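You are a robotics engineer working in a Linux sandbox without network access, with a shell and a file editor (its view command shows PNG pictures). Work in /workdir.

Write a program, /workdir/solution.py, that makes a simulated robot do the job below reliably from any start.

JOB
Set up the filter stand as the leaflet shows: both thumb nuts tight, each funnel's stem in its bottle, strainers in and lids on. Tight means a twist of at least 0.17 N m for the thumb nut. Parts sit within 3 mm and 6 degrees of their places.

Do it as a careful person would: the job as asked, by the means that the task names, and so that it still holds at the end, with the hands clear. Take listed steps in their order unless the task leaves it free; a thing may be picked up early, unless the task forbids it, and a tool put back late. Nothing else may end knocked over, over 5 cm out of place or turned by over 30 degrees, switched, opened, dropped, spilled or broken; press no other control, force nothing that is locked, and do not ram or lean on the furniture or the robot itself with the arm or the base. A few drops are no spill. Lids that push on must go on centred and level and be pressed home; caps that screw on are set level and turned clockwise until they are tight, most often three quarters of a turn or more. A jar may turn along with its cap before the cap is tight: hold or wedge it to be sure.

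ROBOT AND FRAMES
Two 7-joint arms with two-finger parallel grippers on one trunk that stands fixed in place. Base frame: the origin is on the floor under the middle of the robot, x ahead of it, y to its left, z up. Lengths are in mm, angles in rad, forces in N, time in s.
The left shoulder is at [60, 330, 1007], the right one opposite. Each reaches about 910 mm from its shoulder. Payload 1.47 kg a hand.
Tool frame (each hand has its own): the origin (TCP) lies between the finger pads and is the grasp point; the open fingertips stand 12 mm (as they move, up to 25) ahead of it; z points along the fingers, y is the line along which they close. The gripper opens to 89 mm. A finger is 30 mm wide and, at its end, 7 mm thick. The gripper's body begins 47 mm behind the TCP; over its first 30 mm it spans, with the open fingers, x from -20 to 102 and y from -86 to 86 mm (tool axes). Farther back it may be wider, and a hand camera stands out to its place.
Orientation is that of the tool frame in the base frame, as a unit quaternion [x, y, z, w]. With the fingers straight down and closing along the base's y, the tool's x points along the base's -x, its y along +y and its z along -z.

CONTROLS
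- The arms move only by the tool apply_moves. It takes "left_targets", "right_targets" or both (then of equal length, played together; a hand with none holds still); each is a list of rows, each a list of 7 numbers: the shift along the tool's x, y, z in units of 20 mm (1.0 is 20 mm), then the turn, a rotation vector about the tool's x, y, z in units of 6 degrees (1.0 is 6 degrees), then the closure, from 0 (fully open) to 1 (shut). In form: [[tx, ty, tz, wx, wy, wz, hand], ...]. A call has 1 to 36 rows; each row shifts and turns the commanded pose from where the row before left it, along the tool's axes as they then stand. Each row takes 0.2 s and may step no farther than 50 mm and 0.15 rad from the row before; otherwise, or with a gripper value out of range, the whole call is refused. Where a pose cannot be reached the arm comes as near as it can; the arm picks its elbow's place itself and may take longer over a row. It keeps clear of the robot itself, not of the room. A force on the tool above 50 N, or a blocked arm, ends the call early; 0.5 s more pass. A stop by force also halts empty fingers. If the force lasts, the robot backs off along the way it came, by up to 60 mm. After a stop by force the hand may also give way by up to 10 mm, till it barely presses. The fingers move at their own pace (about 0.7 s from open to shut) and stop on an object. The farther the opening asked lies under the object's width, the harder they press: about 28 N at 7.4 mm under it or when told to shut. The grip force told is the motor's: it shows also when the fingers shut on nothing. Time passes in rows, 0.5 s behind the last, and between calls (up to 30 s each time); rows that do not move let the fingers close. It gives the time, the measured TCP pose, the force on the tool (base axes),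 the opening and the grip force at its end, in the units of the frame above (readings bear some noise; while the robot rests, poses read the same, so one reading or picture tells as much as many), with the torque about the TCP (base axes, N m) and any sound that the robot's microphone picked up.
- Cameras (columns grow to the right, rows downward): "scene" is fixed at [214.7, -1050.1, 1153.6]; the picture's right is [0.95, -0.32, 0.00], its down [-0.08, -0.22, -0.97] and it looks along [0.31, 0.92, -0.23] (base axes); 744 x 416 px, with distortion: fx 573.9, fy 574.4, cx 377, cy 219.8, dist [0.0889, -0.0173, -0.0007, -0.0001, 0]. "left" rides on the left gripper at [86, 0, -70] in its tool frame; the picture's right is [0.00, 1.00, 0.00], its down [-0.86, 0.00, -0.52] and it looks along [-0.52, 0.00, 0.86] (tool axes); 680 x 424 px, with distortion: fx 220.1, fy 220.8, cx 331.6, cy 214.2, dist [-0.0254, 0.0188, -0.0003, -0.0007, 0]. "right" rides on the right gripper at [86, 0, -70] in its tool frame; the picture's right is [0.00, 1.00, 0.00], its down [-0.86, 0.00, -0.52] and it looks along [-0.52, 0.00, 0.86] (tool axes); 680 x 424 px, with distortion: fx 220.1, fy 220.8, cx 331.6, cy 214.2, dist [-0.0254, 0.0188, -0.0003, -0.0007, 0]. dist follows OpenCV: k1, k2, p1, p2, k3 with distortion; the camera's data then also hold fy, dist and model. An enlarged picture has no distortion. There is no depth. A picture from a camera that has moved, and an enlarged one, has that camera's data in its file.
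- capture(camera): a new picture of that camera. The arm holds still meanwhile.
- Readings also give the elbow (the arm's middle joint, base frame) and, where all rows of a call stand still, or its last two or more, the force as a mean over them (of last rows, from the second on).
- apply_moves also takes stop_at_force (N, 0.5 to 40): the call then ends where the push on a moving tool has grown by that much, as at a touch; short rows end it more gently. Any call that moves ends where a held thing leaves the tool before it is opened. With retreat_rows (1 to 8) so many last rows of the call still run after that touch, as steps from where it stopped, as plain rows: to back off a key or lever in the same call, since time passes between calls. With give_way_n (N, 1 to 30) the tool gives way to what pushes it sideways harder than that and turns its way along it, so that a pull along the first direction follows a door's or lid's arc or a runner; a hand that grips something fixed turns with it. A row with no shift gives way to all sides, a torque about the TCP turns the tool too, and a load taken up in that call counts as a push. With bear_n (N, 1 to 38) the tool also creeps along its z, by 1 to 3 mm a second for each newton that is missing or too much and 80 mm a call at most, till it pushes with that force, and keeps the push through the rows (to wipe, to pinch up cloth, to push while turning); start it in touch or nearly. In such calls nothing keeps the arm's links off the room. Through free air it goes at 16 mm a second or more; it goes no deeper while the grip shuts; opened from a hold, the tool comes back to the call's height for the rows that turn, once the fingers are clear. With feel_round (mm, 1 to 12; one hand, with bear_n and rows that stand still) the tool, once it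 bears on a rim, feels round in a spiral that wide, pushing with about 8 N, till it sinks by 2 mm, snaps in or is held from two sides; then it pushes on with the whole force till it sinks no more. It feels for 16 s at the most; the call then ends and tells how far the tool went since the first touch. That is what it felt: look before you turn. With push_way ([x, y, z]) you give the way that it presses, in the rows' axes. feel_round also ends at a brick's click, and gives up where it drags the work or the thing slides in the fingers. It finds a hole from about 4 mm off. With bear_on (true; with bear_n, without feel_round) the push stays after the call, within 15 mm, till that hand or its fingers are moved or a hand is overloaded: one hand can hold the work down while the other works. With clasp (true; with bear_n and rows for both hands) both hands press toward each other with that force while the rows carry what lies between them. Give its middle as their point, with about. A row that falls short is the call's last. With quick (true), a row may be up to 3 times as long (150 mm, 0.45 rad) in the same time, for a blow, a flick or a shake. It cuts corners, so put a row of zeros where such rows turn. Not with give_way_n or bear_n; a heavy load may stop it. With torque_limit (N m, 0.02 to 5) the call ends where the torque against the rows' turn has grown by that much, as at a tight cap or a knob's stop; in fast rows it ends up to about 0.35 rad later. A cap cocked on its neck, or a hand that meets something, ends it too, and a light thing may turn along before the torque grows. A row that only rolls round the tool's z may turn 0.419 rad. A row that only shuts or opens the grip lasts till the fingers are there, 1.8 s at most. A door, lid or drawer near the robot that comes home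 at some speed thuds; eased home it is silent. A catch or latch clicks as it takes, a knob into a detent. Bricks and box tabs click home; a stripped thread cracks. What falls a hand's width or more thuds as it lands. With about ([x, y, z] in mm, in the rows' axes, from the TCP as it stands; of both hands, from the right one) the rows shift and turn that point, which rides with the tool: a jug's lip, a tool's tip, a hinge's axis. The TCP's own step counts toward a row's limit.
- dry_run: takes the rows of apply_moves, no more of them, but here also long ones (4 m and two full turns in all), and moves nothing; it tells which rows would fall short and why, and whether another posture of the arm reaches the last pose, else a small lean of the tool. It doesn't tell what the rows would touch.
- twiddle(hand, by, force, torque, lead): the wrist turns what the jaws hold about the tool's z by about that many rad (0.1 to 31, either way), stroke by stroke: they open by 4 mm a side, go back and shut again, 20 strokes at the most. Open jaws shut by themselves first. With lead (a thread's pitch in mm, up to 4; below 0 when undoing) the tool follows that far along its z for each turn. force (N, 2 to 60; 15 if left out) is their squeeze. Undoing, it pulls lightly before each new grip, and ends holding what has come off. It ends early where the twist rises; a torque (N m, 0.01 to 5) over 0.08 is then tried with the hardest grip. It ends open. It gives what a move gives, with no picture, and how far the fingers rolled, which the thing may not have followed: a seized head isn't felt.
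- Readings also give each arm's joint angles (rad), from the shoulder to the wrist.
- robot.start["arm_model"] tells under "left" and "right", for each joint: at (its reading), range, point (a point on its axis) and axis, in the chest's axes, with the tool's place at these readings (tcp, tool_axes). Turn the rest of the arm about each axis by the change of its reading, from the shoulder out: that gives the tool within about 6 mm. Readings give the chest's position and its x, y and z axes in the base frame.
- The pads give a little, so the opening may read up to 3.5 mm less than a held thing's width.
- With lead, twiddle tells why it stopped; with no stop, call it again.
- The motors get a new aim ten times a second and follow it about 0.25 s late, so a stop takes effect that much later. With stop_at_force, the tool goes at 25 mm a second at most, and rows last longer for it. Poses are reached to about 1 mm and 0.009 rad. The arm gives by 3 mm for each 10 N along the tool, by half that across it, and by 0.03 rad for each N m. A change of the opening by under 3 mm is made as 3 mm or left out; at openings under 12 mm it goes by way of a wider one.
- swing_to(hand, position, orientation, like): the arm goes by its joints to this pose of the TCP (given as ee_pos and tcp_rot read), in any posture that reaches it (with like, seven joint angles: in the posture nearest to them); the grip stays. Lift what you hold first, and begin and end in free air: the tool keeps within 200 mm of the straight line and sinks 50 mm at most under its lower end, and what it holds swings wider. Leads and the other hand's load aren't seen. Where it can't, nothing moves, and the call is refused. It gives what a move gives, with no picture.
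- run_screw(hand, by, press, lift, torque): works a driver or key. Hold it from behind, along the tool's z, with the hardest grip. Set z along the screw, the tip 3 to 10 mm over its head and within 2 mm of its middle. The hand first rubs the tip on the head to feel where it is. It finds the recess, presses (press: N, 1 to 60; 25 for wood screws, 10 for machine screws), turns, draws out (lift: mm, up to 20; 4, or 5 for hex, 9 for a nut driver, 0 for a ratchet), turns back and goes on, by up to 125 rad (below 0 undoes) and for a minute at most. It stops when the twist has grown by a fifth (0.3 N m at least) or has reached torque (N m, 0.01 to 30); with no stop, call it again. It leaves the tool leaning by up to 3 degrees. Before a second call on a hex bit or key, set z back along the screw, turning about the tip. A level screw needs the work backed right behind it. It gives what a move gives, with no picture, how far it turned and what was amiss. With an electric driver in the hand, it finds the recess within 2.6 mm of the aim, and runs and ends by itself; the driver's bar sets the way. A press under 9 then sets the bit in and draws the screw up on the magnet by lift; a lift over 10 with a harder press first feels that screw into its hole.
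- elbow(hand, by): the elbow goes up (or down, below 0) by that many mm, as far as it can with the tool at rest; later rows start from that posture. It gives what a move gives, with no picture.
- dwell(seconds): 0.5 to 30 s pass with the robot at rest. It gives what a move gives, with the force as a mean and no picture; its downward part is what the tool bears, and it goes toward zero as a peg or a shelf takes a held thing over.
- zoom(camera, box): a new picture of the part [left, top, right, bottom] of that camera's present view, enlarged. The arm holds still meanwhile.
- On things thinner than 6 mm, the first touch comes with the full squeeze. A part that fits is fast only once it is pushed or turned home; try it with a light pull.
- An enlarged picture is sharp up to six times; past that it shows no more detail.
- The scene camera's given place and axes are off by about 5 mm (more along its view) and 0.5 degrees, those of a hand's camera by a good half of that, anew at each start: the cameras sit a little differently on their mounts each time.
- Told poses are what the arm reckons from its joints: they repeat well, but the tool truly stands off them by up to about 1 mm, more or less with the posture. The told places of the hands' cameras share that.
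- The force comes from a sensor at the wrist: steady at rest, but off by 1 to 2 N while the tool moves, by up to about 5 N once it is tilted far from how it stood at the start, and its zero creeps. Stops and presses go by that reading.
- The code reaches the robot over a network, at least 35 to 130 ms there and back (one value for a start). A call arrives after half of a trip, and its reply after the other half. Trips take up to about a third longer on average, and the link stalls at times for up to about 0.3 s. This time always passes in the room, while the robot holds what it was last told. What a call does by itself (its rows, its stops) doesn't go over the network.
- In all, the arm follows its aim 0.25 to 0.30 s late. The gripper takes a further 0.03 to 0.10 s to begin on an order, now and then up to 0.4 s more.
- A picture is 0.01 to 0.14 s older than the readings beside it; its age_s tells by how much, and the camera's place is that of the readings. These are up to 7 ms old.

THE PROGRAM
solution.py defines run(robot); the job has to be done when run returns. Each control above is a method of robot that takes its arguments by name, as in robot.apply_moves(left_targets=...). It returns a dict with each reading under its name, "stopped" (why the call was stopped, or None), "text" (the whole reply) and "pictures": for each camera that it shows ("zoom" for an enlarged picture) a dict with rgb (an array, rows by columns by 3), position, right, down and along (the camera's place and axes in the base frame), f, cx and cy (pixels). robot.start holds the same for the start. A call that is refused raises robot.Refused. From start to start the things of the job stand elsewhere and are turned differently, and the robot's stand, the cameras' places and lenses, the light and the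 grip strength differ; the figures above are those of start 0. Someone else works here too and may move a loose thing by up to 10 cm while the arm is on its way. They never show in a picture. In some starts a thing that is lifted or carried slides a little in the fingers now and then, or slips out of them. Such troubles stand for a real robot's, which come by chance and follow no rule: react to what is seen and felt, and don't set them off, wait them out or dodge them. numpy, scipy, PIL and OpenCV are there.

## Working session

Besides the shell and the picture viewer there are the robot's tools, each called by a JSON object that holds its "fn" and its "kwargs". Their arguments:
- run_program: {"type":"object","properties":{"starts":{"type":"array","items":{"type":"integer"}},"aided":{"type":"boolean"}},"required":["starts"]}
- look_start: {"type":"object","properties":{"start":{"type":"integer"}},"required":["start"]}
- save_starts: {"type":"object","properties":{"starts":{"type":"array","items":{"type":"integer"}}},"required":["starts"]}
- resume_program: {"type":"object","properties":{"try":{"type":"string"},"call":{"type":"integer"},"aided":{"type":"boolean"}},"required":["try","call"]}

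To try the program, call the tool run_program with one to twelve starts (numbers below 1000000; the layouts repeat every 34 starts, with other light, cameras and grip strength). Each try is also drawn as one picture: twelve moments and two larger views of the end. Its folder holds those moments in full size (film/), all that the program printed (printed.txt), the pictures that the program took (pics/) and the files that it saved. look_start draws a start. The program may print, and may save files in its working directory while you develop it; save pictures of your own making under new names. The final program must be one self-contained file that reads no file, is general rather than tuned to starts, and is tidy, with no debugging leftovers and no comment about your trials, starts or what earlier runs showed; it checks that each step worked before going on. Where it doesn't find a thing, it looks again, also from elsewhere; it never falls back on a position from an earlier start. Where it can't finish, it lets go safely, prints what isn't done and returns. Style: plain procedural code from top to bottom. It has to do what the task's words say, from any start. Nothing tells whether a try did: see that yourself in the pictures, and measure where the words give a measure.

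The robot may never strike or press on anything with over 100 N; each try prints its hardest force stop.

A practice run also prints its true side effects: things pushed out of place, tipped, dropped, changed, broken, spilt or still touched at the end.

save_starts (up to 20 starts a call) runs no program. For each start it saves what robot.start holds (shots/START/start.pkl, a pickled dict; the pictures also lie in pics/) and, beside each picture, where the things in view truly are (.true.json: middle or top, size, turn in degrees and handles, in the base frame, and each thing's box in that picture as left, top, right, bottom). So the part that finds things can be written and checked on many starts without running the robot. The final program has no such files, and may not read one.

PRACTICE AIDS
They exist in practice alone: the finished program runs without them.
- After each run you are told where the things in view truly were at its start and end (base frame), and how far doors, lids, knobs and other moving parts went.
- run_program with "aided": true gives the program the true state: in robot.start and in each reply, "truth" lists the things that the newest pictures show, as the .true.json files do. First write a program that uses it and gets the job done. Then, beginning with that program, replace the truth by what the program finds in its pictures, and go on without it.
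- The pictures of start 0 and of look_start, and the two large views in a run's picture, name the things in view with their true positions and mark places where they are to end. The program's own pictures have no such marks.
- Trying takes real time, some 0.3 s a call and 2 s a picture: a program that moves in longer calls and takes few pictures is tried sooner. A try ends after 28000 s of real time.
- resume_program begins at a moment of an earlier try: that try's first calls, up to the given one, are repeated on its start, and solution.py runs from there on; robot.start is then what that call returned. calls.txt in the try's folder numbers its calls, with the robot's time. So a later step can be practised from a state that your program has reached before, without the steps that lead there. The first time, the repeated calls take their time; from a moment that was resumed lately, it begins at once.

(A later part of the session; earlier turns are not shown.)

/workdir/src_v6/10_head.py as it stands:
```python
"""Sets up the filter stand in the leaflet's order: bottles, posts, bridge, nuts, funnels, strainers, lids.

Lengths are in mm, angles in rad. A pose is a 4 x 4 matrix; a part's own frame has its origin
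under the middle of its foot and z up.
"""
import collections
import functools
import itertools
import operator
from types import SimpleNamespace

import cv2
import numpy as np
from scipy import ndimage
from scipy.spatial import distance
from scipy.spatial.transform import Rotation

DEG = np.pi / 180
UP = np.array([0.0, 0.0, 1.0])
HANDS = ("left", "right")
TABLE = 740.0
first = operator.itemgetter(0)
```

```bash
cd /workdir && cat src/70_survey.py src/90_run.py
```

```text
# ---------------------------------------------------------------- looking over the table

LOOKOUTS = (("left", 420, 100), ("left", 630, 120), ("left", 630, 320), ("left", 420, 320),
            ("right", 420, -130), ("right", 630, -90), ("right", 630, -310), ("right", 420, -330))
COUNTS = {"base": 1, "rack": 1, "bridge": 1, "lid": 2, "bottle": 2, "strainer": 2, "funnel": 2, "nut": 2, "post": 2}

# The leans (degrees) at which a part may come to rest on its own; a post may lean against anything.
LEANS = {"base": (), "bridge": (), "bottle": (0, 90), "post": range(0, 110, 10), "nut": (0, 90), "lid": (0, 138.5),
         "funnel": (0, 70.5, 180), "strainer": (0, 58, 69, 180)}


def go_over(hand, x, y):
    spot = np.array([x, y, 1060.0])
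    state.closure[hand] = 0.0
    travel(hand, tool_pose(spot, 0.5 * bearing(hand, spot), 28 * DEG))


def look_down(hand, x, y, again=False):
    """Two pictures of the table under a lookout; looking again, from a little aside."""
    go_over(hand, x + 50 * again, y - 40 * again)
    if hand not in state.calibrated and calibrate(hand):
        state.calibrated.add(hand)
    return [zoom(hand, (170, top, 510, top + 212)) for top in (10, 110)]


def without(view, items):
    """The picture with these things and the leaflet blotted out."""
    tint, mask = tint_of(view).copy(), np.ones(view.rgb.shape[:2], np.uint8)
    for item in (*items, state.leaflet):
        points = carry(item.pose, part_points(item.kind))
        pixels, depth = project(view, points[points[:, 2] > TABLE - 5])
        if (depth > 30).any():
            hull = cv2.convexHull(pixels[depth > 30].astype(np.int32))
            cv2.polylines(cv2.fillPoly(mask, [hull], 0), [hull], True, 0, 7)
    tint[..., 3] *= mask
    return SimpleNamespace(**{**vars(view), "tint": tint})


def without_edges(view, items):
    """The picture with the straight edges of these things taken out."""
    mask = np.ones(view.rgb.shape[:2], np.float32)
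    for item in items:
        box = SHAPES[item.kind][0]
        corners = np.array(list(itertools.product((-box.a[0], box.a[0]), (-box.b[0], box.b[0]), box.z)))
        pixels, depth = project(view, carry(item.pose, corners))
        for ends in map(list, itertools.combinations(range(8), 2)):
            if np.count_nonzero(np.subtract(*corners[ends])) == 1 and depth[ends].min() > 30:
                cv2.line(mask, *pixels[ends].astype(int).tolist(), 0, int(4 * view.fx / depth[ends].mean()) + 2)
    return SimpleNamespace(**{**vars(view), "mask": mask})


def survey():
    """Finds the stand's parts and what holds them, and maps the rest of the table."""
    views = []
    for again in (False, True):
        for lookout in LOOKOUTS:
            views += look_down(*lookout, again)
        for view in views:
            view.pose = view.told @ state.correction[view.hand]
        things = []
        for kind in COUNTS:
            nuts = [item for item in things if item.kind == "nut"]
            things += find_posts(nuts, views) if kind == "post" else find(kind, views, COUNTS[kind], things)
        missing = [kind for kind in COUNTS for _ in range(COUNTS[kind] - sum(item.kind == kind for item in things))]
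        if not missing and len(state.calibrated) == 2:
            break
    colour, edges = from_above(views, TABLE)
    areas, _ = ndimage.label((abs(edges) < 0.3) & (colour != 0).any(axis=2) & (colour.min(axis=2) > -0.6))
    state.bare = areas == np.bincount(areas[areas > 0]).argmax()
    state.front, state.wall, state.leaflet = find_borders(state.bare)
    views = [without(view, things) for view in views]
    state.old_edges = np.max([abs(from_above([view], TABLE + 10)[1]) for view in views], axis=0)
    wood = likeness("rack", from_above(views, TABLE + 10)[0]) > 0.35
    state.bridge_rest = ndimage.binary_dilation(ndimage.binary_opening(wood), iterations=3).astype(np.uint8)
    state.things, state.surveyed = things, True
    for kind in missing:
        if kind != "rack":
            state.things.append(thing(kind, upright(500, 0, 0)))
            if not search_for(state.things[-1]):
                raise Trouble("a part is missing")


def new_spots(kind, views, known, old_edges):
    """The x and y of places where the pictures show edges that were not there before, the likeliest first."""
    colour, edges = from_above([without(view, known) for view in views], TABLE + 10)
    new = cv2.GaussianBlur(np.maximum(abs(edges) - cv2.dilate(old_edges, np.ones((5, 5))), 0), (0, 0), 15 / CELL)
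    if kind in COLOURS:
        new *= 0.4 + cv2.GaussianBlur(likeness(kind, colour), (0, 0), 10 / CELL)
    cells = np.argwhere((new == ndimage.maximum_filter(new, 31)) & (new > 0.01))
    return [CORNER + CELL * cell[::-1] for cell in sorted(cells, key=lambda cell: -new[tuple(cell)])]


def edge_map(view, known, blur):
    """A picture's edges outside the known parts, each as the cosine and sine of twice its slope's direction."""
    du, dv, grain = slopes_of(view)
    doubled = ((du + 1j * dv) ** 2).sum(axis=2)
    straight = [item for item in known if item.kind in ("base", "rack", "block", "post")]
    others = [item for item in known if item.kind in ENTRY and item.kind != "post"]
    doubled *= without_edges(view, straight).mask * without(view, others).tint[..., 3] / (abs(doubled) + 4 * grain ** 2)
    return cv2.GaussianBlur(np.dstack([doubled.real, doubled.imag]).astype(np.float32), (0, 0), blur)


def sweep(kind, spot, ground, leans, views, known):
    """For each lean, the poses near a spot that lay a part's outline best on edges."""
    reach = max(30 + height_of(kind) / 4, 0.6 * height_of(kind))
    steps = np.arange(-reach, reach, 3)
    shifts = np.stack(np.meshgrid(steps, steps, 0), axis=-1).reshape(-1, 3)
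    maps = [edge_map(view, known, 1.3 * view.fx / norm(view.pose[:3, 3] - (*spot, ground))) for view in views]
    for lean in leans:
        options = []
        for yaw in np.arange(0, 360, 6 if kind == "post" else 12 if lean % 180 else 360) * DEG:
            pose, scores = resting(kind, *spot, ground, lean * DEG, yaw), 0
            for view, edges in zip(views, maps):
                points, ways = outline(kind, carry(inverse(pose), view.pose[:3, 3]), 4.0)
                pixels, ahead = (project(view, carry(pose, points + t * ways))[0] for t in (0, 0.1))
                across = -np.exp(2j * np.angle((ahead - pixels) @ (1, 1j)))
                lens = pinhole(view)
                rays = (carry(lens @ pose, points).T[:, None].astype(np.float32)
                        + (lens[:, :3] @ shifts.T)[..., None].astype(np.float32))
                found = cv2.remap(edges, rays[0] / rays[2], rays[1] / rays[2], cv2.INTER_NEAREST)
                wanted = across.astype(np.complex64).view(np.float32)
                scores = scores + found.reshape(len(shifts), -1) @ wanted / len(points)
            options.append((scores.max(), shifted(pose, shifts[scores.argmax()])))
        yield from (pose for _, pose in sorted(options, key=first)[-3:])


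def loose_freedoms(kind, pose):
    """How a part that is not held may be off from where it was seen: first as it usually is, then at the worst."""
    if kind == "base":
        return [free(6, 6, yaw=3)]
    if kind == "bridge":
        return [free(4, 4, 2, 3, 2, 1.5, pose), free(10, 10, 4, 10, 3, 8, pose)]
    if kind == "post" and lean_of(pose) > 15 * DEG:
        level_edge = upright(0, 0, 0, np.arctan2(pose[1, 2], pose[0, 2]))
        return [free(5, 5, yaw=5), free(9, 9, 4, 0, 9, 8, level_edge)]
    yaw = 8 if 25 * DEG < lean_of(pose) < 155 * DEG else 2 * (kind == "post")
    return [free(5, 5, yaw=yaw), np.vstack([free(9, 9, 4), free(roll=9, pitch=9, yaw=4 * (kind == "post"), axes=pose)])]


def in_its_colour(kind, pose, views, known):
    """Whether the pictures show a part's colour where it would lie at this pose."""
    middle = middle_of(kind, pose)
    points = 0.8 * carry(pose, part_points(kind)) + 0.2 * middle
    beside = [item for item in known if gap_to(item, middle[None]) > 0]
    colours = np.vstack([sample(tint_of(view), project(view, points[None])[0])[0, in_sight(view, points, beside), :3]
                         for view in views])
    return kind not in COLOURS or (len(colours) > 0 and likeness(kind, np.median(colours, axis=0)) > 0.03)


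def has_room(kind, pose, known):
    """Whether a part can be at this pose: on bare table or among the job's things, and not inside anything.

    A rim that is level with the rack's top is one of the rack's own holes.
    """
    points, top = carry(pose, part_points(kind)), carry(pose, [(0, 0, height_of(kind))])
    bare = on_plan(state.bare.astype(np.uint8), points).mean() > 0.5
    among = any(norm((item.home - pose)[:2, 3]) < 130 for item in state.things)
    hole = lean_of(pose) < 25 * DEG and any(gap_to(rack, top) < 6 for rack in all_of("rack"))
    return ((bare or among) and not hole and points[:, 2].min() > TABLE - 10
            and gap_to(state.leaflet, points) > -14 and not on_twin(kind, pose, known))


def best_fit(kind, trials, views, known):
    """The score and the pose of the best fit at which a part can be, of those from each (pose, freedom)."""
    matches = [(0.0, None)]
    for pose, freedom in trials:
        pose, _, score = fit(kind, pose, views, freedom, known, middle_of(kind, pose))
        if has_room(kind, pose, known) and in_its_colour(kind, pose, views, known):
            matches.append((score, pose))
    return max(matches, key=first)


def best_match(kind, spot, guesses, views, known):
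    """The score and the pose of what fits the pictures best: a guess, or a part that has come to rest near a spot.

    It may lie on the table, on a box or, where nothing else fits well, propped against a box at any lean.
    """
    boxes = [item for item in known if item.kind in ("base", "rack", "block")]
    gaps = [gap_to(box, np.array([[*spot, TABLE]])) for box in boxes]
    rests = [(TABLE, LEANS[kind], 0.45)]
    rests += [(TABLE + height_of(box.kind), LEANS[kind], 0.45) for box, gap in zip(boxes, gaps) if gap < 10]
    if LEANS[kind] and kind != "post" and min(gaps, default=np.inf) < 45:
        rests.append((TABLE, range(20, 180, 16), 0.28))
    views = [without_edges(view, boxes) for view in views]
    match = best_fit(kind, [(pose, ways) for pose in guesses for ways in loose_freedoms(kind, pose)], views, known)
    for ground, leans, enough in rests:
        if match[0] < enough:
            trials = [(pose, loose_freedoms(kind, pose)[1 if kind == "post" else 0])
                      for pose in sweep(kind, spot, ground, leans, views, known)]
            match = max(match, best_fit(kind, trials, views, known), key=first)
    return match


def look_closely(part, spot, guesses, known):
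    """Looks from two sides, for a post from three, whether a lost part lies at a spot.

    A first match may cover only some of the part, so a second one is sought round it.
    After failed grips the match has to be better.
    """
    hand, (x, y) = "left" if spot[1] > 0 else "right", np.clip(spot - (80, 0), (420, -280), (660, 250))
    views, reach = [], np.ptp(part_points(part.kind), axis=0).max() / 2
    for lookout in [(x, y - 70), (x, y + 70)] + [(x + np.copysign(110, 540 - x), y)] * (part.kind == "post"):
        go_over(hand, *lookout)
        views.append(close_up(hand, np.array([[*spot, TABLE], [*spot, TABLE + 90]]), 45 + reach))
    near = [pose for pose in guesses if norm(middle_of(part.kind, pose)[:2] - spot) < 50]
    score, pose = best_match(part.kind, spot, near, views, known)
    if score > 0.1:
        second = best_match(part.kind, middle_of(part.kind, pose)[:2], [pose], views, known)
        score, pose = max((score, pose), second, key=first)
    found = score > {"strainer": 0.16, "post": 0.16, "nut": 0.25}.get(part.kind, 0.2) + 0.01 * len(part.failed)
    if found:
        move_to(part, pose)
    return found


def search_for(part, guesses=()):
    """Seeks a part where it was last, then where the lookouts show anything new; tells whether it was found."""
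    known = [item for item in state.things if item is not part and not item.lost]
    guesses, last = [part.pose, part.stood, *guesses], middle_of(part.kind, part.pose)[:2]
    lookouts = sorted(LOOKOUTS, key=lambda lookout: norm(lookout[1:] - last + (80, 0)))
    views, tried, spots = [], [], [last]
    for group, again in (([], False), (lookouts[:2], False), (lookouts[2:], False), (lookouts, True)):
        for lookout in group:
            views += look_down(*lookout, again)
        if views:
            found = [item.pose for item in find(part.kind, views, 1, known)] if part.kind in COLOURS else []
            fresh = [spot for spot in new_spots(part.kind, views, known, state.old_edges * (not again))
                     if all(norm(spot - other) > 25 for other in tried)]
            guesses, spots = guesses + found, [pose[:2, 3] for pose in found] + fresh
        for spot in spots[:1 + len(group)]:
            tried.append(spot)
            if look_closely(part, spot, guesses, known):
                part.lost = False
                return True
    print(f"A {part.kind} is not found.")
    return False

# ---------------------------------------------------------------- the job

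def begin(robot):
    start = robot.start
    state.robot, state.reading, state.model = robot, start, start["arm_model"]
    state.chest = np.array(start["chest position"], float)
    state.aim = {hand: tool_of(hand) for hand in HANDS}
    state.closure, state.held = dict.fromkeys(HANDS, 0.0), dict.fromkeys(HANDS)
    state.correction, state.calibrated = {hand: np.eye(4) for hand in HANDS}, set()
    state.lens = {hand: make_view(start["pictures"][hand], np.eye(4)) for hand in HANDS}
    state.mount = {hand: inverse(tool_of(hand)) @ state.lens[hand].told for hand in HANDS}
    state.things, state.busy, state.surveyed = [], "right", False
    state.wall, state.leaflet = 485.0, thing("leaflet", upright(860, 0, TABLE))


def run(robot):
    begin(robot)
    steps = [(kind, order) for kind in ("bottle", "post", "bridge", "nut", "funnel", "strainer", "lid")
             for order in (1, -1)[:COUNTS[kind]]]
    try:
        survey()
        clear_the_way()
        far = 1 if all_of("base")[0].pose[0, 0] > 0 else -1
        while steps:
            mount(steps[0][0], steps[0][1] * far)
            steps.pop(0)
        print("The filter stand is set up.")
    except Trouble as trouble:
        print(f"Stopped: {trouble}. Not done: {', '.join(kind for kind, _ in steps)}.")
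    try:
        if state.busy:
            park(state.busy)
    except Trouble as trouble:
        print(f"Drawing back: {trouble}.")
```

```bash
cd /workdir && cat t30.py | head -60; cat dev.py | head -80; cat xq.py; grep -n "def resting" -A22 src/*.py; grep -n "def middle_of" -A8 src/*.py;  grep -n "def other_way_up" -A8 src/*.py; grep -n "def toppled" -A5 src/*.py; grep -n '"bottle"' src/20_shapes.py src/50_plan.py src/10_head.py src/40_arm.py
```

```text
# offline planning (grips + routes) on layouts; optional toppled samples
exec(open('/workdir/lib.py').read())
from tr import truth
import sys
exec(open('dev.py').read().split('NAMES=')[1].split('_run=')[0].join(['NAMES=','']))
def setup(s):
    begin(SimpleNamespace(start=pickle.load(open('shots/%d/start.pkl'%s,'rb'))))
    T=truth(s); T=T if isinstance(T,list) else list(T.values()); state.things=true_things(T); state.surveyed=True
    state.reading=dict(state.reading)
    front=min(t.pose[0,3] for t in state.things)-55
    X=CORNER[0]+CELL*np.arange(CELLS[0])[None]; Y=CORNER[1]+CELL*np.arange(CELLS[1])[:,None]
    state.bare=(X>front)&(Y>-350); state.bridge_rest=np.zeros(state.bare.shape,np.uint8)
    b=all_of('bridge')[0].pose; state.bare&=np.hypot(X-b[0,3],Y-b[1,3])>75
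    state.bare=LEAF[s%34][0]; state.front,state.wall,state.leaflet=find_borders(state.bare)
LEAF=pickle.load(open('leaf.pkl','rb'))
def put(hand,tool,w,joints=None):
    state.aim[hand]=tool; state.reading[hand+'_joint angles']=posture(hand,tool) if joints is None else joints; state.reading[hand+'_gripper_width']=w; state.closure[hand]=closure_for(w)
STAT=[]
def go(hand,goal):
    t=time.time()
    try: up,over,down,stops=route(hand,goal)
    except Trouble: return '!'
    q=postures_along(hand,stops[-1],down)[-1] if stops else postures_along(hand,joints_of(hand),up+over+down)[-1]
    put(hand,goal,width_of(hand),q); STAT.append((time.time()-t,over[-1][2,3]))
    return str(len(stops)) if stops else '-'
PARK={'left':tool_pose((480,300,1400),0,70*DEG),'right':tool_pose((420,-470,1100),0)}
def simulate(part,ch,pick,place,rest):
    hand=ch[0]; part.grip=ch[1]; kind=part.kind; r=''
    if state.busy!=hand:
        r+='p'+go(state.busy,PARK[state.busy]); state.busy=hand
    state.reading[hand+'_gripper_width']=part.grip.width+16; state.closure[hand]=closure_for(part.grip.width+16)
    r+=go(hand,within_reach(hand,lifted(pick,rise_over(part,pick)+25),633))
    put(hand,shifted(pick,draw_out(part)*UP),part.grip.width,follow(hand,joints_of(hand),shifted(pick,draw_out(part)*UP),6)); part.in_hand=inverse(pick)@part.pose; state.held[hand]=part
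    r+=go(hand,within_reach(hand,hover_over(hand,kind,place) if rest is None else lifted(place,30),633)); state.held[hand]=None
    return r
def steps():
    far=1 if all_of('base')[0].pose[0,0]>0 else -1
    for kind in ("bottle", "post", "bridge", "nut", "funnel", "strainer", "lid"):
        for o in (1,-1)[:COUNTS[kind]]:
            side=o*far; seat=seat_of(kind,side); c=[i for i in all_of(kind) if not i.placed]
            part=min(c,key=lambda item: norm((item.pose - seat)[:2, 3])) if c else thing(kind,seat)
            if not c: state.things.append(part)
            else: yield part,seat
            part.pose=seat; part.placed=True; part.side=side
if __name__=='__main__':
  for s in eval(sys.argv[1]):
    setup(s); out=[]; t0=time.time()
    for h in HANDS: put(h,PARK[h],88)
    for part,seat in steps():
        try:
            ch,pick,place,rest=plan_move(part,seat); r=simulate(part,ch,pick,place,rest)
            h=ch[0]; up=lifted(place,30+26); up=within_reach(h,up,633); put(h,up,part.grip.width+9,follow(h,joints_of(h),up,6))
            out.append('%s:%s%d%s%s%s'%(part.kind[:2],ch[0][0],round(ch[2]/DEG),'/%d'%ch[3] if ch[3] else '','R' if rest is not None else '',r))
        except Trouble as e: out.append(part.kind+':FAIL')
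    print(s,*out,'%.0fs'%(time.time()-t0),flush=True)
  print('route time',np.mean([a for a,b in STAT]),max(a for a,b in STAT))


# ======== development wrapper
import pickle as _pk, time as _tm, os as _os, sys as _sys, copy as _cp, traceback as _tb
LOG=[]; VERBOSE=[True]; EXTRA={'survey':[]}; SHORT=[]
np.set_printoptions(suppress=True,linewidth=250,precision=2)
_out=open('trace.txt','w'); _print=print
def trace(*a): _print(*a,file=_out,flush=True)
def print(*a): trace('!!',*a); _print('@%d'%getattr(state,'n',0),*a)
def pstr(p): return '%s r%s'%(p[:3,3].round(2),(turn_of(p)/DEG).round(2))
_call=call
def call(control,**k):
    try: r=_call(control,**k)
    except Trouble as t: print('REFUSED',t,np.round(k.get('like',0),2),joints_of(k.get('hand',state.busy))); raise
    state.n=getattr(state,'n',0)+1
    ex=[l for l in r['text'].split('\n') if not l.startswith(('left_','right_','time','chest','left joints','right joints','stops so','hardest'))]
    if control not in('zoom','capture'):
        h=k.get('hand') or ('left' if 'left_targets' in k else 'right' if 'right_targets' in k else state.busy or 'right')
        fn=[f.name for f in _tb.extract_stack()[:-1] if f.name not in('drive','glide','slide','<listcomp>')][-1]
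        trace('   #%d %.0fs %s %s'%(state.n,r['time'],fn,h[0]),len(k.get(h+'_targets',[])),r[h+'_ee_pos'],'F',r[h+'_force'],'T',r[h+'_torque'],'w',r[h+'_gripper_width'],r[h+'_gripper_force'],'Ey',int(r[h+'_elbow'][1]),'J',np.round(r[h+'_joint angles'],1),ex or '')
    return r
_make_view=make_view
def make_view(*a,**k):
    v=_make_view(*a,**k); v.n=getattr(state,'n',0); return v
def small(v):
    if not hasattr(v,'copy'):
        v.copy=SimpleNamespace(**{**vars(v),'tint':None,'rgb':cv2.imencode('.jpg',v.rgb,[1,95,cv2.IMWRITE_JPEG_SAMPLING_FACTOR,cv2.IMWRITE_JPEG_SAMPLING_FACTOR_444])[1].ravel()})
    v.copy.pose=v.pose; return v.copy
_T0=_tm.time()
_fit=fit
def fit(kind,pose,views,freedom,others=(),pivot=None,spacing=2.0):
    r=_fit(kind,pose,views,freedom,others,pivot,spacing)
    if not views or QUIET[0]: return r
    LOG.append(dict(kind=kind,start=pose,views=[small(v) for v in views],freedom=np.array(freedom),others=[SimpleNamespace(kind=o.kind,pose=o.pose.copy()) for o in others],k=dict(pivot=pivot,spacing=spacing),result=r))
    fn=[f.name for f in _tb.extract_stack()[:-1] if f.name not in('refit','best_fit','<listcomp>')][-1]
    trace('  fit%d @%d'%(len(LOG)-1,views[-1].n),fn,kind,pstr(r[0]),'d',(r[0]-pose)[:3,3].round(1),'s %.2f w %.2f'%r[1:])
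    return r
_look_down=look_down
def look_down(*a,**k):
    v=_look_down(*a,**k); EXTRA['survey']+=[small(x) for x in v]; return v
_choose=plan_move
def plan_move(part,goal):
    t=_tm.time(); r=_choose(part,goal); trace(' grip',r[0][0],'w %d tilt %.0f along %d'%(r[0][1].width,r[0][2]/DEG,r[0][3]),'head %.0f %.0f'%(heading_of(r[1])/DEG,heading_of(r[2])/DEG),'from',pstr(part.pose),'rest',None if r[3] is None else pstr(r[3]),'%.1fs'%(_tm.time()-t)); return r
_search=search_for
def search_for(part,*a):
    trace('== search @%d'%state.n,part.kind,pstr(part.pose)); checkpoint(('search',part.kind)); r=_search(part,*a); r and print('found',part.kind,middle_of(part.kind,part.pose).round(),'lean %.0f'%(lean_of(part.pose)/DEG)); return r
_match=best_match
def best_match(kind,spot,guesses,views,known):
    QUIET[0]=True; t=_tm.time(); r=_match(kind,spot,guesses,views,known); QUIET[0]=False
    LOG.append(dict(kind=kind,start=r[1],views=[small(v) for v in views],spot=spot,guesses=guesses,others=[SimpleNamespace(kind=o.kind,pose=o.pose.copy()) for o in known],result=(r[1] if r[1] is not None else np.eye(4),r[0],0)))
    trace('  match%d @%d'%(len(LOG)-1,state.n),kind,spot.round(),'s %.2f'%r[0],r[1] is not None and (middle_of(kind,r[1]).round(),round(lean_of(r[1])/DEG)),'%.0fs'%(_tm.time()-t)); return r
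QUIET=[False]
_lih=look_in_hand
def look_in_hand(hand,part):
    a=part.in_hand; _lih(hand,part); D=part.in_hand@inverse(a); trace(' inhand',(carry(D,(0,0,12))-(0,0,12)).round(2),(turn_of(D)/DEG).round(2))
_insert=insert
def insert(hand,part,side,place):
    _insert(hand,part,side,place); trace(' depth',(part.pose-seat_of(part.kind,side))[:3,3].round(2))
_look_back=look_back
def look_back(hand,part,side):
    _look_back(hand,part,side)
    if part.kind in STACKED: trace(' offcentre',part.kind,-off_centre(part,side).round(2),'%.1f'%norm(off_centre(part,side)))
def checkpoint(tag):
    d={k:v for k,v in vars(state).items() if k not in('robot','reading','lens')}
    d['lens']={h:SimpleNamespace(**{**vars(v),'rgb':v.rgb.shape}) for h,v in state.lens.items()}
    if 'old_edges' in d: CK['maps']=(d.pop('old_edges').astype(np.float16),d.pop('bare'))
    cp={id(o):SimpleNamespace(**{**vars(o),'failed':[],'grip':tuple(getattr(o,'grip',()) or ())}) for o in state.things}
    d['things']=list(cp.values()); d['held']={h:o and cp[id(o)] for h,o in state.held.items()}
    CK[state.n]=_pk.dumps((tag,d))
CK={}
def restore(robot,run,n):
    import glob
    ck=_pk.load(open(glob.glob('/workdir/runs/%s*/ck.pkl'%run)[0],'rb')); tag,d=_pk.loads(ck[n])
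    if 'maps' in ck: state.old_edges,state.bare=ck['maps'][0].astype(np.float32),ck['maps'][1]
    state.bridge_rest=np.zeros(CELLS[::-1],np.uint8); state.front,state.wall,state.leaflet=find_borders(state.bare); vars(state).update(d); state.robot=robot; state.reading=robot.start
    for v in state.lens.values(): v.rgb=np.zeros(v.rgb,np.uint8)
    for o in state.things: vars(o).update({**vars(thing(o.kind,o.pose)),**vars(o)}); o.placed|=o.kind=='base'; o.grip=Grip(*o.grip) if len(getattr(o,'grip',()))==4 else GRIPS.get(o.kind,[None])[0]
    return tag
_mount=mount
def mount(kind,side):

# quick scan: no screwing
def screw_down(hand,nut): state.held[hand]=None; nut.tight=True
_sw=sits_well
def sits_well(part,*a): return part.tight or _sw(part,*a)
_lb=look_back
def look_back(hand,part,side):
    if part.kind=='nut': part.pose=shifted(seat_of('nut',side),8*UP)
    else: _lb(hand,part,side)
src/50_plan.py:207:def resting(kind, x, y, z, lean, yaw):
src/50_plan.py-208-    """The pose of a part whose top leans toward yaw, with its middle over x, y and its lowest point at z."""
src/50_plan.py-209-    pose = frame(turn=yaw * UP) @ frame(turn=(0, lean, 0)) @ frame((0, 0, -height_of(kind) / 2))
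src/50_plan.py-210-    return shifted(pose, (x, y, z - carry(pose, part_points(kind))[:, 2].min()))
src/50_plan.py-211-
src/50_plan.py-212-
src/50_plan.py-213-def toppled(part):
src/50_plan.py-214-    return lean_of(part.pose) > 25 * DEG
src/50_plan.py-215-
src/50_plan.py-216-
src/50_plan.py-217-@functools.cache
src/50_plan.py-218-def grip_on(kind, grip, heading, tilt, along, lying):
src/50_plan.py-219-    """The tool's pose in the frame of a part that it holds at a tilt from its axis; None if the palm is in the way.
src/50_plan.py-220-
src/50_plan.py-221-    The more the hand is tilted, the farther the leading corner of its fingertips reaches past the axis.
src/50_plan.py-222-    """
src/50_plan.py-223-    width, low, high, room = grip
src/50_plan.py-224-    slant, side, flipped = np.arcsin(abs(np.sin(tilt))), -1 if tilt < 0 else 1, abs(tilt) > np.pi / 2
src/50_plan.py-225-    past = min(8, slant / (3 * DEG) - 15, room - 30 * np.cos(slant) if lying and slant > 0.9 else np.inf)
src/50_plan.py-226-    tool = (frame(turn=heading * UP) @ tool_pose((side * past + along, 0, high if flipped else low), 0, tilt)
src/50_plan.py-227-            @ frame((15 * (-side if flipped else side), 0, -tip_reach(width))))
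src/50_plan.py-228-    body = np.vstack([box_points(*box, 4) for box in hand_boxes(width)[[0, 2, 3]]])
src/50_plan.py-229-    return tool if gap_to(thing(kind, np.eye(4)), carry(tool, body)) > 3 else None
src/20_shapes.py:98:def middle_of(kind, pose):
src/20_shapes.py-99-    return carry(pose, (0, 0, height_of(kind) / 2))
src/20_shapes.py-100-
src/20_shapes.py-101-
src/20_shapes.py-102-def depth_in(body, points):
src/20_shapes.py-103-    """About how deep the points lie in a body; below zero outside of it."""
src/20_shapes.py-104-    x, y, z = np.moveaxis(points - body.at, -1, 0)
src/20_shapes.py-105-    a, b = np.interp(z, body.z, body.a), np.interp(z, body.z, body.b)
src/20_shapes.py-106-    side = a - np.hypot(x, y) if body.round else np.minimum(a - abs(x), b - abs(y))
src/50_plan.py:14:def other_way_up(nut_pose):
src/50_plan.py-15-    return nut_pose @ frame(height_of("nut") * UP, (np.pi, 0, 0))
src/50_plan.py-16-
src/50_plan.py-17-
src/50_plan.py-18-def move_to(item, pose):
src/50_plan.py-19-    """Gives a thing a new pose; the stand moves as one, but for the play that a stacked part has.
src/50_plan.py-20-
src/50_plan.py-21-    The base and a nut look the same either way round, so they keep the way that they had.
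src/50_plan.py-22-    """
src/50_plan.py:213:def toppled(part):
src/50_plan.py-214-    return lean_of(part.pose) > 25 * DEG
src/50_plan.py-215-
src/50_plan.py-216-
src/50_plan.py-217-@functools.cache
src/50_plan.py-218-def grip_on(kind, grip, heading, tilt, along, lying):
src/20_shapes.py:73:    "bottle": [lathe([(0, 24), (64, 24), (78, 11.3), (92, 11.3)]), lathe([(78, 9.3), (92, 9.3)], solid=False)],
src/50_plan.py:189:GRIPS = {"bottle": [Grip(48, 38, 62, 22), Grip(48, 4, 20, 22), Grip(22.6, 79.5, 90.5, 20)],
src/50_plan.py:196:ENTRY = {"bottle": 6, "post": 18, "bridge": 23.5, "nut": 11.5, "funnel": 68, "strainer": 40, "lid": 6}
src/50_plan.py:202:RELEASES = {"bottle": ((0, 0), (90, 90)), "post": ((90, 90),), "bridge": ((0, 0),), "nut": ((0, 0), (25, 0), (90, 90)),
src/50_plan.py:349:    state.things = [stand] + [item for item in things if item.kind not in ("bottle", "post", "bridge")]
```

```bash
cd /workdir && cat src/50_plan.py
```

```text
# ---------------------------------------------------------------- keeping clear of things

def thing(kind, pose):
    """A thing on the table: where it is, where it was first found, and where it stood when it was last taken."""
    return SimpleNamespace(kind=kind, pose=pose, home=pose, stood=pose, placed=kind == "base", lost=False, tight=False,
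                           cornered=False, failed=[])


def all_of(kind):
    return [item for item in state.things if item.kind == kind]


def other_way_up(nut_pose):
    return nut_pose @ frame(height_of("nut") * UP, (np.pi, 0, 0))


def move_to(item, pose):
    """Gives a thing a new pose; the stand moves as one, but for the play that a stacked part has.

    The base and a nut look the same either way round, so they keep the way that they had.
    """
    if item.kind == "base" and pose[:3, 0] @ item.pose[:3, 0] < 0:
        pose = pose @ frame(turn=np.pi * UP)
    if item.kind == "nut" and pose[:3, 2] @ item.pose[:3, 2] < 0:
        pose = other_way_up(pose)
    change = pose @ inverse(item.pose)
    fixed = item.placed and item.kind not in STACKED
    for other in [other for other in state.things if other.placed] if fixed else [item]:
        other.pose = change @ other.pose


def box_points(low, high, spacing):
    axes = [np.linspace(a, b, int(np.ceil((b - a) / spacing)) + 1) for a, b in zip(low, high)]
    points = np.stack(np.meshgrid(*axes), axis=-1).reshape(-1, 3)
    return points[((points == low) | (points == high)).any(axis=1)]


def hand_points(width):
    return points_of_hand(round(width))


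@functools.cache
def points_of_hand(width):
    return np.vstack([box_points(low, high, 8 if high[2] > -30 else 14) for low, high in hand_boxes(width)])


def fingertips(width):
    return [(x, side * (width / 2 + out), tip_reach(width)) for x in (-15, 0, 15) for side in (-1, 1) for out in (0, 8)]


@functools.cache
def part_points(kind):
    points = []
    for body in SHAPES[kind]:
        for z in np.linspace(body.z[0], body.z[-1], int((body.z[-1] - body.z[0]) / 12) + 2) if body.solid else ():
            a, b = np.interp(z, body.z, body.a), np.interp(z, body.z, body.b)
            angle = np.arange(12) * np.pi / 6
            points.append(np.c_[a * np.cos(angle), a * np.sin(angle), z + 0 * angle] if body.round
                          else box_points(np.array([-a, -b, z]), np.array([a, b, z]), 12))
    return np.vstack(points)


def gap_to(item, points):
    """The least distance from the points to a thing, its holes taken as filled."""
    x, y, z = carry(inverse(item.pose), points).T
    gap = np.inf
    for body in SHAPES[item.kind]:
        if body.solid:
            a, b = np.interp(z, body.z, body.a), np.interp(z, body.z, body.b)
            side = np.hypot(x, y) - a if body.round else np.maximum(abs(x) - a, abs(y) - b)
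            beyond = np.maximum(body.z[0] - z, z - body.z[-1])
            gaps = np.where((side > 0) & (beyond > 0), np.hypot(side, beyond), np.maximum(side, beyond))
            gap = min(gap, gaps.min())
    return gap


def clearance(points, items):
    low, high = points.min(axis=0) - 170, points.max(axis=0) + 170
    near = [item for item in items if ((item.pose[:2, 3] > low[:2]) & (item.pose[:2, 3] < high[:2])).all()]
    points = points[points[:, 2] < TABLE + 280]
    return min([gap_to(item, points) for item in near if len(points)] + [100.0])


def gap_to_twin(kind, points, items):
    return clearance(points, [item for item in items if item.kind == kind])


def on_twin(kind, pose, items):
    """Whether a part at this pose would have its lower half in the other part of its kind."""
    return gap_to_twin(kind, carry(pose, np.array_split(part_points(kind), 2)[0]), items) < -4


def on_plan(plan, points):
    """What a plan of the table holds under the points."""
    return sample(plan, (points[None, :, :2] - CORNER) / CELL)[0]


def room_clearance(points):
    """The gap to the side wall and to the leaflet, with 15 mm in hand."""
    return min(state.wall - points[:, 1].max(), gap_to(state.leaflet, points) - 15)


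def gaps_at(hand, joints, points, items):
    """In a posture, the gaps from the hand's points to the things, from the arm to them, and from both to the room."""
    tool, axes, pivots = forward(hand, joints)
    wrist, elbow, points = pivots[5], pivots[3], carry(tool, points)
    forearm = axes[4] * np.sign(axes[4] @ (elbow - wrist))
    balls = np.vstack([wrist + np.outer((-50, 0, 50), axes[5]), wrist + np.outer((70, 140, 210), forearm),
                       carry(tool, [(0, 0, -247), (0, 0, -200)])])
    return np.array([clearance(points, items), min(clearance(balls, items), balls[:, 2].min() - TABLE) - 50,
                     min(room_clearance(points), room_clearance(balls) - 50, state.wall - 135 - elbow[1])])


def crossings(hand, start, over, last):
    """Ways across from one posture to another, each as (stops of a swing or None for a straight move, postures).

    The left arm's last way bows out from the side wall.
    """
    straight = postures_along(hand, start, over)
    if abs(straight[-1] - last).max() < 0.45 and all(supple(hand, joints) for joints in straight[1:]):
        yield None, straight
    for count, bow in [(1, 0), (2, 0), (3, 0)] + [(3, -100)] * (hand == "left"):
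        stops = [posture(hand, shifted(over[len(over) * i // count], (0, bow, 0))) for i in range(1, count)] + [last]
        if all(supple(hand, joints) for joints in stops[:-1]):
            yield stops, np.vstack([np.linspace(a, b, 2 + 16 // count) for a, b in zip([start] + stops, stops)])


def route(hand, goal):
    """The lowest way to a pose that keeps clear of everything: the poses up, over and down, and a swing's stops."""
    start, held = state.aim[hand], state.held[hand]
    points = np.vstack([hand_points(width)[::3] for width in (width_of(hand), 88.8 * (1 - state.closure[hand]))])
    if held:
        points = np.vstack([hand_points(width_of(hand))[::3], carry(held.in_hand, part_points(held.kind))])
    items = [item for item in state.things if item is not held]
    now, wanted = follow(hand, joints_of(hand), start), posture(hand, goal)
    needed = [np.minimum((16, 10, 10), gaps_at(hand, joints, points, items) - 2) for joints in (now, wanted)]
    short = norm(goal[:2, 3] - start[:2, 3]) < 30 and norm(turn_of(inverse(start) @ goal)) < 0.3
    level = TABLE + (120 if state.surveyed else 230)
    drop = max(pose[2, 3] - carry(pose, points)[:, 2].min() for pose in (start, goal))
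    limit = max(628, stretch(hand, start), stretch(hand, goal))
    best = (-np.inf,)
    for height in (min(start[2, 3], goal[2, 3]) if short else level + drop) + np.arange(0, 240, 20):
        tops = [within_reach(hand, shifted(pose, max(0, height - pose[2, 3]) * UP), limit) for pose in (start, goal)]
        up, down = steps_to(start, tops[0], 30), steps_to(tops[1], goal, 30)
        rise, fall = postures_along(hand, now, up), postures_along(hand, wanted, steps_to(goal, tops[1], 30))
        over = [within_reach(hand, pose, limit) for pose in between(hand, *tops, 30, wrist=rise[-1][6])]
        ends = min((gaps_at(hand, joints, points, items) - least).min()
                   for leg, least in zip((rise, fall), needed) for joints in leg)
        for stops, postures in crossings(hand, rise[-1], over, fall[-1]):
            near = short and not stops
            least = np.maximum(np.minimum(*needed), (-np.inf if near else 20, -np.inf, -np.inf))
            sag = 0 if near else min(carry(forward(hand, joints)[0], points)[:, 2].min() for joints in postures) - level
            margin = min(ends, sag + 10, *((gaps_at(hand, q, points, items) - least).min() for q in postures))
            if margin >= 0:
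                return up, over, down, stops
            if margin > best[0] + 1:
                best = margin, up, over, down, stops
    if best[0] < -20:
        raise Trouble(f"no clear way for the {hand} hand")
    return best[1:]


def travel(hand, goal):
    """Takes a hand to a pose in free air, with the other hand out of the way."""
    other = HANDS[1 - HANDS.index(hand)]
    if state.busy == other:
        park(other)
    state.busy = hand
    up, over, down, stops = route(hand, goal)
    if not stops:
        return glide(hand, up + over + down)
    glide(hand, [state.aim[hand]] + up)
    for stop in stops:
        swing(hand, stop)
    return glide(hand, over[-1:] + down)


def park(hand):
    travel(hand, tool_pose((480, 300, 1400), 0, 70 * DEG) if hand == "left" else tool_pose((420, -470, 1100), 0))
    state.busy = None


# ---------------------------------------------------------------- choosing a grip

# Ways to hold a part: the width there, the lowest and the highest place for the fingertips, and how far they may
# reach past its axis where it lies. All but the first serve only to shift or turn a part that has toppled.
Grip = collections.namedtuple("Grip", "width low high room")
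GRIPS = {"bottle": [Grip(48, 38, 62, 22), Grip(48, 4, 20, 22), Grip(22.6, 79.5, 90.5, 20)],
         "post": [Grip(14, 108, 130, 5.5), Grip(14, 60, 80, 5.5), Grip(14, 5, 35, 5.5)],
         "bridge": [Grip(58, 1.5, 10.5, 0)], "nut": [Grip(24, 1.5, 11.5, 10)],
         "funnel": [Grip(54, 69.5, 80.5, 25), Grip(7.2, 5, 28, 6)], "strainer": [Grip(54, 41.8, 49.5, 25)],
         "lid": [Grip(14, 13.5, 25, 5), Grip(54, 1.5, 22, 15)]}

# How far a part goes down from where it enters until it sits.
ENTRY = {"bottle": 6, "post": 18, "bridge": 23.5, "nut": 11.5, "funnel": 68, "strainer": 40, "lid": 6}

# The thread's pitch, and half of the turn that the hand gives a nut in one stroke.
PITCH, STROKE = 1.25, 45 * DEG

# For a change of grip on a toppled part: the lean (degrees) at which it may be let go, and at which it then rests.
RELEASES = {"bottle": ((0, 0), (90, 90)), "post": ((90, 90),), "bridge": ((0, 0),), "nut": ((0, 0), (25, 0), (90, 90)),
            "funnel": ((70.5, 70.5), (100, 70.5), (180, 180)), "strainer": ((58, 58), (95, 58), (180, 180)),
            "lid": ((0, 0), (30, 0), (55, 0), (138.5, 138.5))}


def resting(kind, x, y, z, lean, yaw):
    """The pose of a part whose top leans toward yaw, with its middle over x, y and its lowest point at z."""
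    pose = frame(turn=yaw * UP) @ frame(turn=(0, lean, 0)) @ frame((0, 0, -height_of(kind) / 2))
    return shifted(pose, (x, y, z - carry(pose, part_points(kind))[:, 2].min()))


def toppled(part):
    return lean_of(part.pose) > 25 * DEG


@functools.cache
def grip_on(kind, grip, heading, tilt, along, lying):
    """The tool's pose in the frame of a part that it holds at a tilt from its axis; None if the palm is in the way.

    The more the hand is tilted, the farther the leading corner of its fingertips reaches past the axis.
    """
    width, low, high, room = grip
    slant, side, flipped = np.arcsin(abs(np.sin(tilt))), -1 if tilt < 0 else 1, abs(tilt) > np.pi / 2
    past = min(8, slant / (3 * DEG) - 15, room - 30 * np.cos(slant) if lying and slant > 0.9 else np.inf)
    tool = (frame(turn=heading * UP) @ tool_pose((side * past + along, 0, high if flipped else low), 0, tilt)
            @ frame((15 * (-side if flipped else side), 0, -tip_reach(width))))
    body = np.vstack([box_points(*box, 4) for box in hand_boxes(width)[[0, 2, 3]]])
    return tool if gap_to(thing(kind, np.eye(4)), carry(tool, body)) > 3 else None


def lifted(tool, rise):
    """The pose drawn up, square to the line along which the fingers close."""
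    way = UP - tool[2, 1] * tool[:3, 1]
    return shifted(tool, rise * way / way[2])


def rise_over(part, tool):
    """How far the hand goes up from its grip until the fingertips are level with the part's top."""
    return carry(part.pose, part_points(part.kind))[:, 2].max() - carry(tool, fingertips(part.grip.width))[:, 2].min()


def draw_out(part):
    """How far a part has to go straight up to be free of what it stands in."""
    foot = part.pose[None, :3, 3] + UP
    holders = [item for item in state.things if item is not part and gap_to(item, foot) < 3]
    return max([0] + [item.pose[2, 3] + height_of(item.kind) - part.pose[2, 3] for item in holders]) + 18


def grip_cost(hand, tool, width, opening, rise, items):
    """How awkward it is to work at this pose and up to rise above it; inf where it can't be done."""
    if tool[2, 2] > -np.cos(60 * DEG) or abs(tool[2, 1]) > 0.55:
        return np.inf
    roll = abs(wrap(heading_of(tool) - bearing(hand, tool[:3, 3])))
    reach = max(stretch(hand, tool), stretch(hand, shifted(tool, rise * UP)))
    if roll > 150 * DEG or reach > 633:
        return np.inf
    points, tips = carry(tool, hand_points(opening)), carry(tool, fingertips(width))
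    room = room_clearance(points)
    if room < -15 or min(points[:, 2].min(), tips[:, 2].min(), TABLE + clearance(tips, items)) < TABLE - 1.5:
        return np.inf
    on_rest = (on_plan(state.bridge_rest, points) * (points[:, 2] < TABLE + 15)).any() and tips[:, 2].min() < TABLE + 10
    points = np.vstack([carry(lifted(tool, 2), hand_points(opening)),
                        carry(lifted(tool, 25), hand_points(opening))[points[:, 2] < tool[2, 3] + 70]])
    bridge = [item for item in items if item.kind == "bridge" and item.placed]
    gap = clearance(points, [item for item in items if not (item.kind == "bridge" and item.placed)])
    roofed = clearance(points, [thing("room under the bridge", item.pose) for item in bridge])
    if min(gap, clearance(points, bridge), roofed - 1) < 0.5:
        return np.inf
    blind = clearance(carry(tool, np.linspace((86, 0, -70), (20, 0, 10), 8)), items) < 12
    tightness = 20 / (gap + 1) + max(0, 25 - room) / 8 + 8 * on_rest + 3 * max(0, 4 - roofed)
    lean = np.arccos(min(1.0, -tool[2, 2])) / (24 * DEG) + 4 * abs(tool[2, 1])
    return tightness + lean + max(0, reach - 600) / 15 + (roll / (150 * DEG)) ** 2 * 0.7 + blind


def fits_round(kind, pose, tool, points):
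    """Whether the hand's points pass a part on their way down to this pose of the tool."""
    swept = np.vstack([carry(lifted(tool, rise), points) for rise in (0, 8, 16, 24)])
    return gap_to(thing(kind, pose), swept) > 1


def arm_fits(hand, tool, points, items):
    """Whether the arm reaches a pose with room to move, clear of the things and of the room."""
    joints = posture(hand, tool)
    return comfortable(hand, joints, tool) and (gaps_at(hand, joints, points, items)[1:] > (5, -15)).all()


def grips_at(part, pose, choices, task):
    """For each choice (hand, grip, tilt, along) that can "take", "rest" or "seat" a part at a pose: (cost, tool)."""
    kind, grips = part.kind, {}
    items = [item for item in state.things if item is not part]
    margin, rise = (16, draw_out(part)) if task == "take" else (9, ENTRY[kind] + 6 if task == "seat" else 28)
    strokes = kind == "nut" and task == "seat"
    steps = {"post": 90, "bridge": 180, "nut": 30 if pose[2, 3] > TABLE + 20 else 5}
    step = steps.get(kind, 5 if task == "take" and not toppled(part) else 15)
    for hand, grip, tilt, along in choices:
        headings = np.arange(0, 360, step) * DEG
        if strokes:
            headings = bearing(hand, pose[:3, 3]) - yaw_of(pose) + STROKE * np.array([1, 0, -1])
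        holds = [grip_on(kind, grip, heading, tilt, along, toppled(part)) for heading in headings]
        tools = [pose @ hold for hold in holds if hold is not None]
        options = [(grip_cost(hand, tool, grip.width, grip.width + margin, rise, items), tool) for tool in tools]
        options = [(max(options, key=first)[0], tools[0])] if strokes and tools else sorted(options, key=first)
        points = hand_points(grip.width + margin)
        between_pads = box_points(np.array([-15, 0, -25]), np.array([15, 0, 0]), 5) + tip_reach(grip.width) * UP
        for cost, tool in options[:12]:
            if (cost < np.inf and gap_to_twin(kind, carry(tool, between_pads), items) > 2
                    and fits_round(kind, pose, tool, points) and arm_fits(hand, tool, points, items)):
                grips[hand, grip, tilt, along] = cost + abs(along) / 40 + 3 * GRIPS[kind].index(grip), tool
                break
    return grips


def best_pair(part, picks, places):
    """The cheapest choice that works at both ends, as (cost, choice, tool's pose at the one end and at the other)."""
    pairs = [(picks[choice][0] + places[choice][0] + 3 * part.failed.count(choice), choice, picks[choice][1],
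              places[choice][1]) for choice in picks if choice in places]
    return min(pairs, key=first, default=(np.inf,))


def rests_for(part, gap=25):
    """Poses on bare table at which a part may be let go, each with the pose that it then takes; near ones first."""
    kind, room = part.kind, cv2.distanceTransform(state.bare.astype(np.uint8), cv2.DIST_L2, 5) * CELL
    items = [item for item in state.things if item is not part]
    spots = itertools.product(np.arange(360, state.leaflet.pose[0, 3] - 200, 40), np.arange(-360, state.wall - 80, 40))
    for x, y in sorted(spots, key=lambda spot: norm(spot - part.pose[:2, 3])):
        for leans in RELEASES[kind] if toppled(part) else [(0, 0)]:
            for yaw in np.arange(0, 360, 30 if leans[0] or kind == "bridge" else 360) * DEG:
                poses = [resting(kind, x, y, TABLE, lean * DEG, yaw) for lean in leans]
                points = carry(poses[1], part_points(kind))
                if on_plan(room, points).min() > 20 and clearance(points, items) > gap:
                    yield poses


def spare_places(part):
    """Where a part may wait upright: a funnel or a strainer in a free hole of the rack, any other on open table."""
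    if part.kind not in ("funnel", "strainer"):
        return (rest for _, rest in rests_for(part, 70))
    foot = max(RINGS[part.kind][0]) * UP
    holes = [rack.pose @ frame(hole.at + foot) for rack in all_of("rack") for hole in SHAPES["rack"][1:]]
    return (pose for pose in holes if all(norm((item.pose - pose)[:2, 3]) > 25 for item in state.things))


def hemmed_in(part, pose):
    """Whether no grip will reach a part at this pose once the stand is up."""
    things, stand = state.things, thing("room for the stand", all_of("base")[0].pose)
    if gap_to(stand, pose[None, :3, 3]) > 150:
        return False
    state.things = [stand] + [item for item in things if item.kind not in ("bottle", "post", "bridge")]
    choices = list(itertools.product(HANDS, GRIPS[part.kind][:1], np.arange(0, 50, 8) * DEG, [0]))
    picks = grips_at(part, pose, choices, "take")
    state.things = things
    return not picks


def plan_move(part, seat):
    """The best move of a part: to its seat or, where no one grip does that, to a rest on the table on the way there.

    Gives the choice of grip, the tool's poses at both ends, and the pose at that rest or None.
    On a standing part, a hand that leans toward its camera serves only to fetch it out of a corner.
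    """
    grips = GRIPS[part.kind][:None if toppled(part) else 1]
    tilts = np.arange(-176, 180, 8) if toppled(part) else np.arange(-32, 60, 8)
    alongs = (0, -20, 20, -40, 40) if part.kind == "bridge" else (0,)
    choices = list(itertools.product(HANDS, grips, tilts * DEG, alongs))
    final = [choice for choice in choices if choice[1] == grips[0] and (choice[2] >= 0 or toppled(part))]
    places = grips_at(part, part.pose if seat is None else seat, final, "seat")
    picks = places if seat is None else grips_at(part, part.pose, choices, "take")
    best = *best_pair(part, picks, places), None
    rests = rests_for(part) if picks and places and best[0] == np.inf else ()
    for number, (release, rest) in enumerate(rests):
        cost, *move = best_pair(part, picks, grips_at(part, release, picks, "rest"))
        if cost < best[0]:
            cost += min(30, best_pair(part, grips_at(part, rest, places, "take"), places)[0])
            best = (cost, *move, rest) if cost < best[0] else best
        if best[0] < min(picks.values(), key=first)[0] + 6 + number / 8:
            break
    part.cornered = best[0] == np.inf
    if part.cornered:
        raise Trouble(f"no grip reaches the {part.kind} and its place")
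    return best[1:]


def pushes_for(part, items):
    """Level shifts that take a part toward open table in easy reach, the best first."""
    points, middle = carry(part.pose, part_points(part.kind)), middle_of(part.kind, part.pose)
    options = []
    for way in np.arange(0, 360, 15) * DEG:
        shift = 50 * np.array([np.cos(way), np.sin(way), 0])
        end = (middle + shift)[:2]
        outside = end - np.clip(end, (state.front + 80, -300), (620, state.wall - 110))
        gaps = [clearance(points + share * shift, items) for share in (0, 0.3, 0.6, 1)]
        if min(gaps) > min(gaps[0], 0) - 2 and (outside[0] > -40 or shift[0] > 0):
            options.append((norm(outside) - min(gaps[-1], 60), shift))
    return [shift for _, shift in sorted(options, key=first)]


def plan_push(part):
    """How shut fingers can push a cornered part free: the hand and the tool's poses at both ends, or None."""
    items, points = [item for item in state.things if item is not part], hand_points(0)
    middle = middle_of(part.kind, part.pose)
    heights = (3, 29) if middle[2] > TABLE + 20 else (3,)
    for shift in pushes_for(part, items):
        options = []
        for heading, tilt, height in itertools.product(range(0, 360, 15), range(-32, 50, 8), heights):
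            tool = tool_pose(middle, heading * DEG, tilt * DEG)
            tips = carry(tool, fingertips(0))
            tool = shifted(tool, (*(middle - tips.mean(axis=0))[:2], TABLE + height - tips[:, 2].min()))
            while not fits_round(part.kind, part.pose, shifted(tool, shift / 25), points):
                tool = shifted(tool, -shift / 12)
            for hand in HANDS:
                cost = sum(grip_cost(hand, shifted(tool, t * shift), 0, 0, 30, items) for t in (0, 0.5, 1))
                options.append((cost + height / 10, hand, tool, shifted(tool, shift)))
        for cost, hand, *ends in sorted(options, key=first):
            if cost < np.inf and all(arm_fits(hand, end, points, items) for end in ends):
                return hand, *ends
    return None
```

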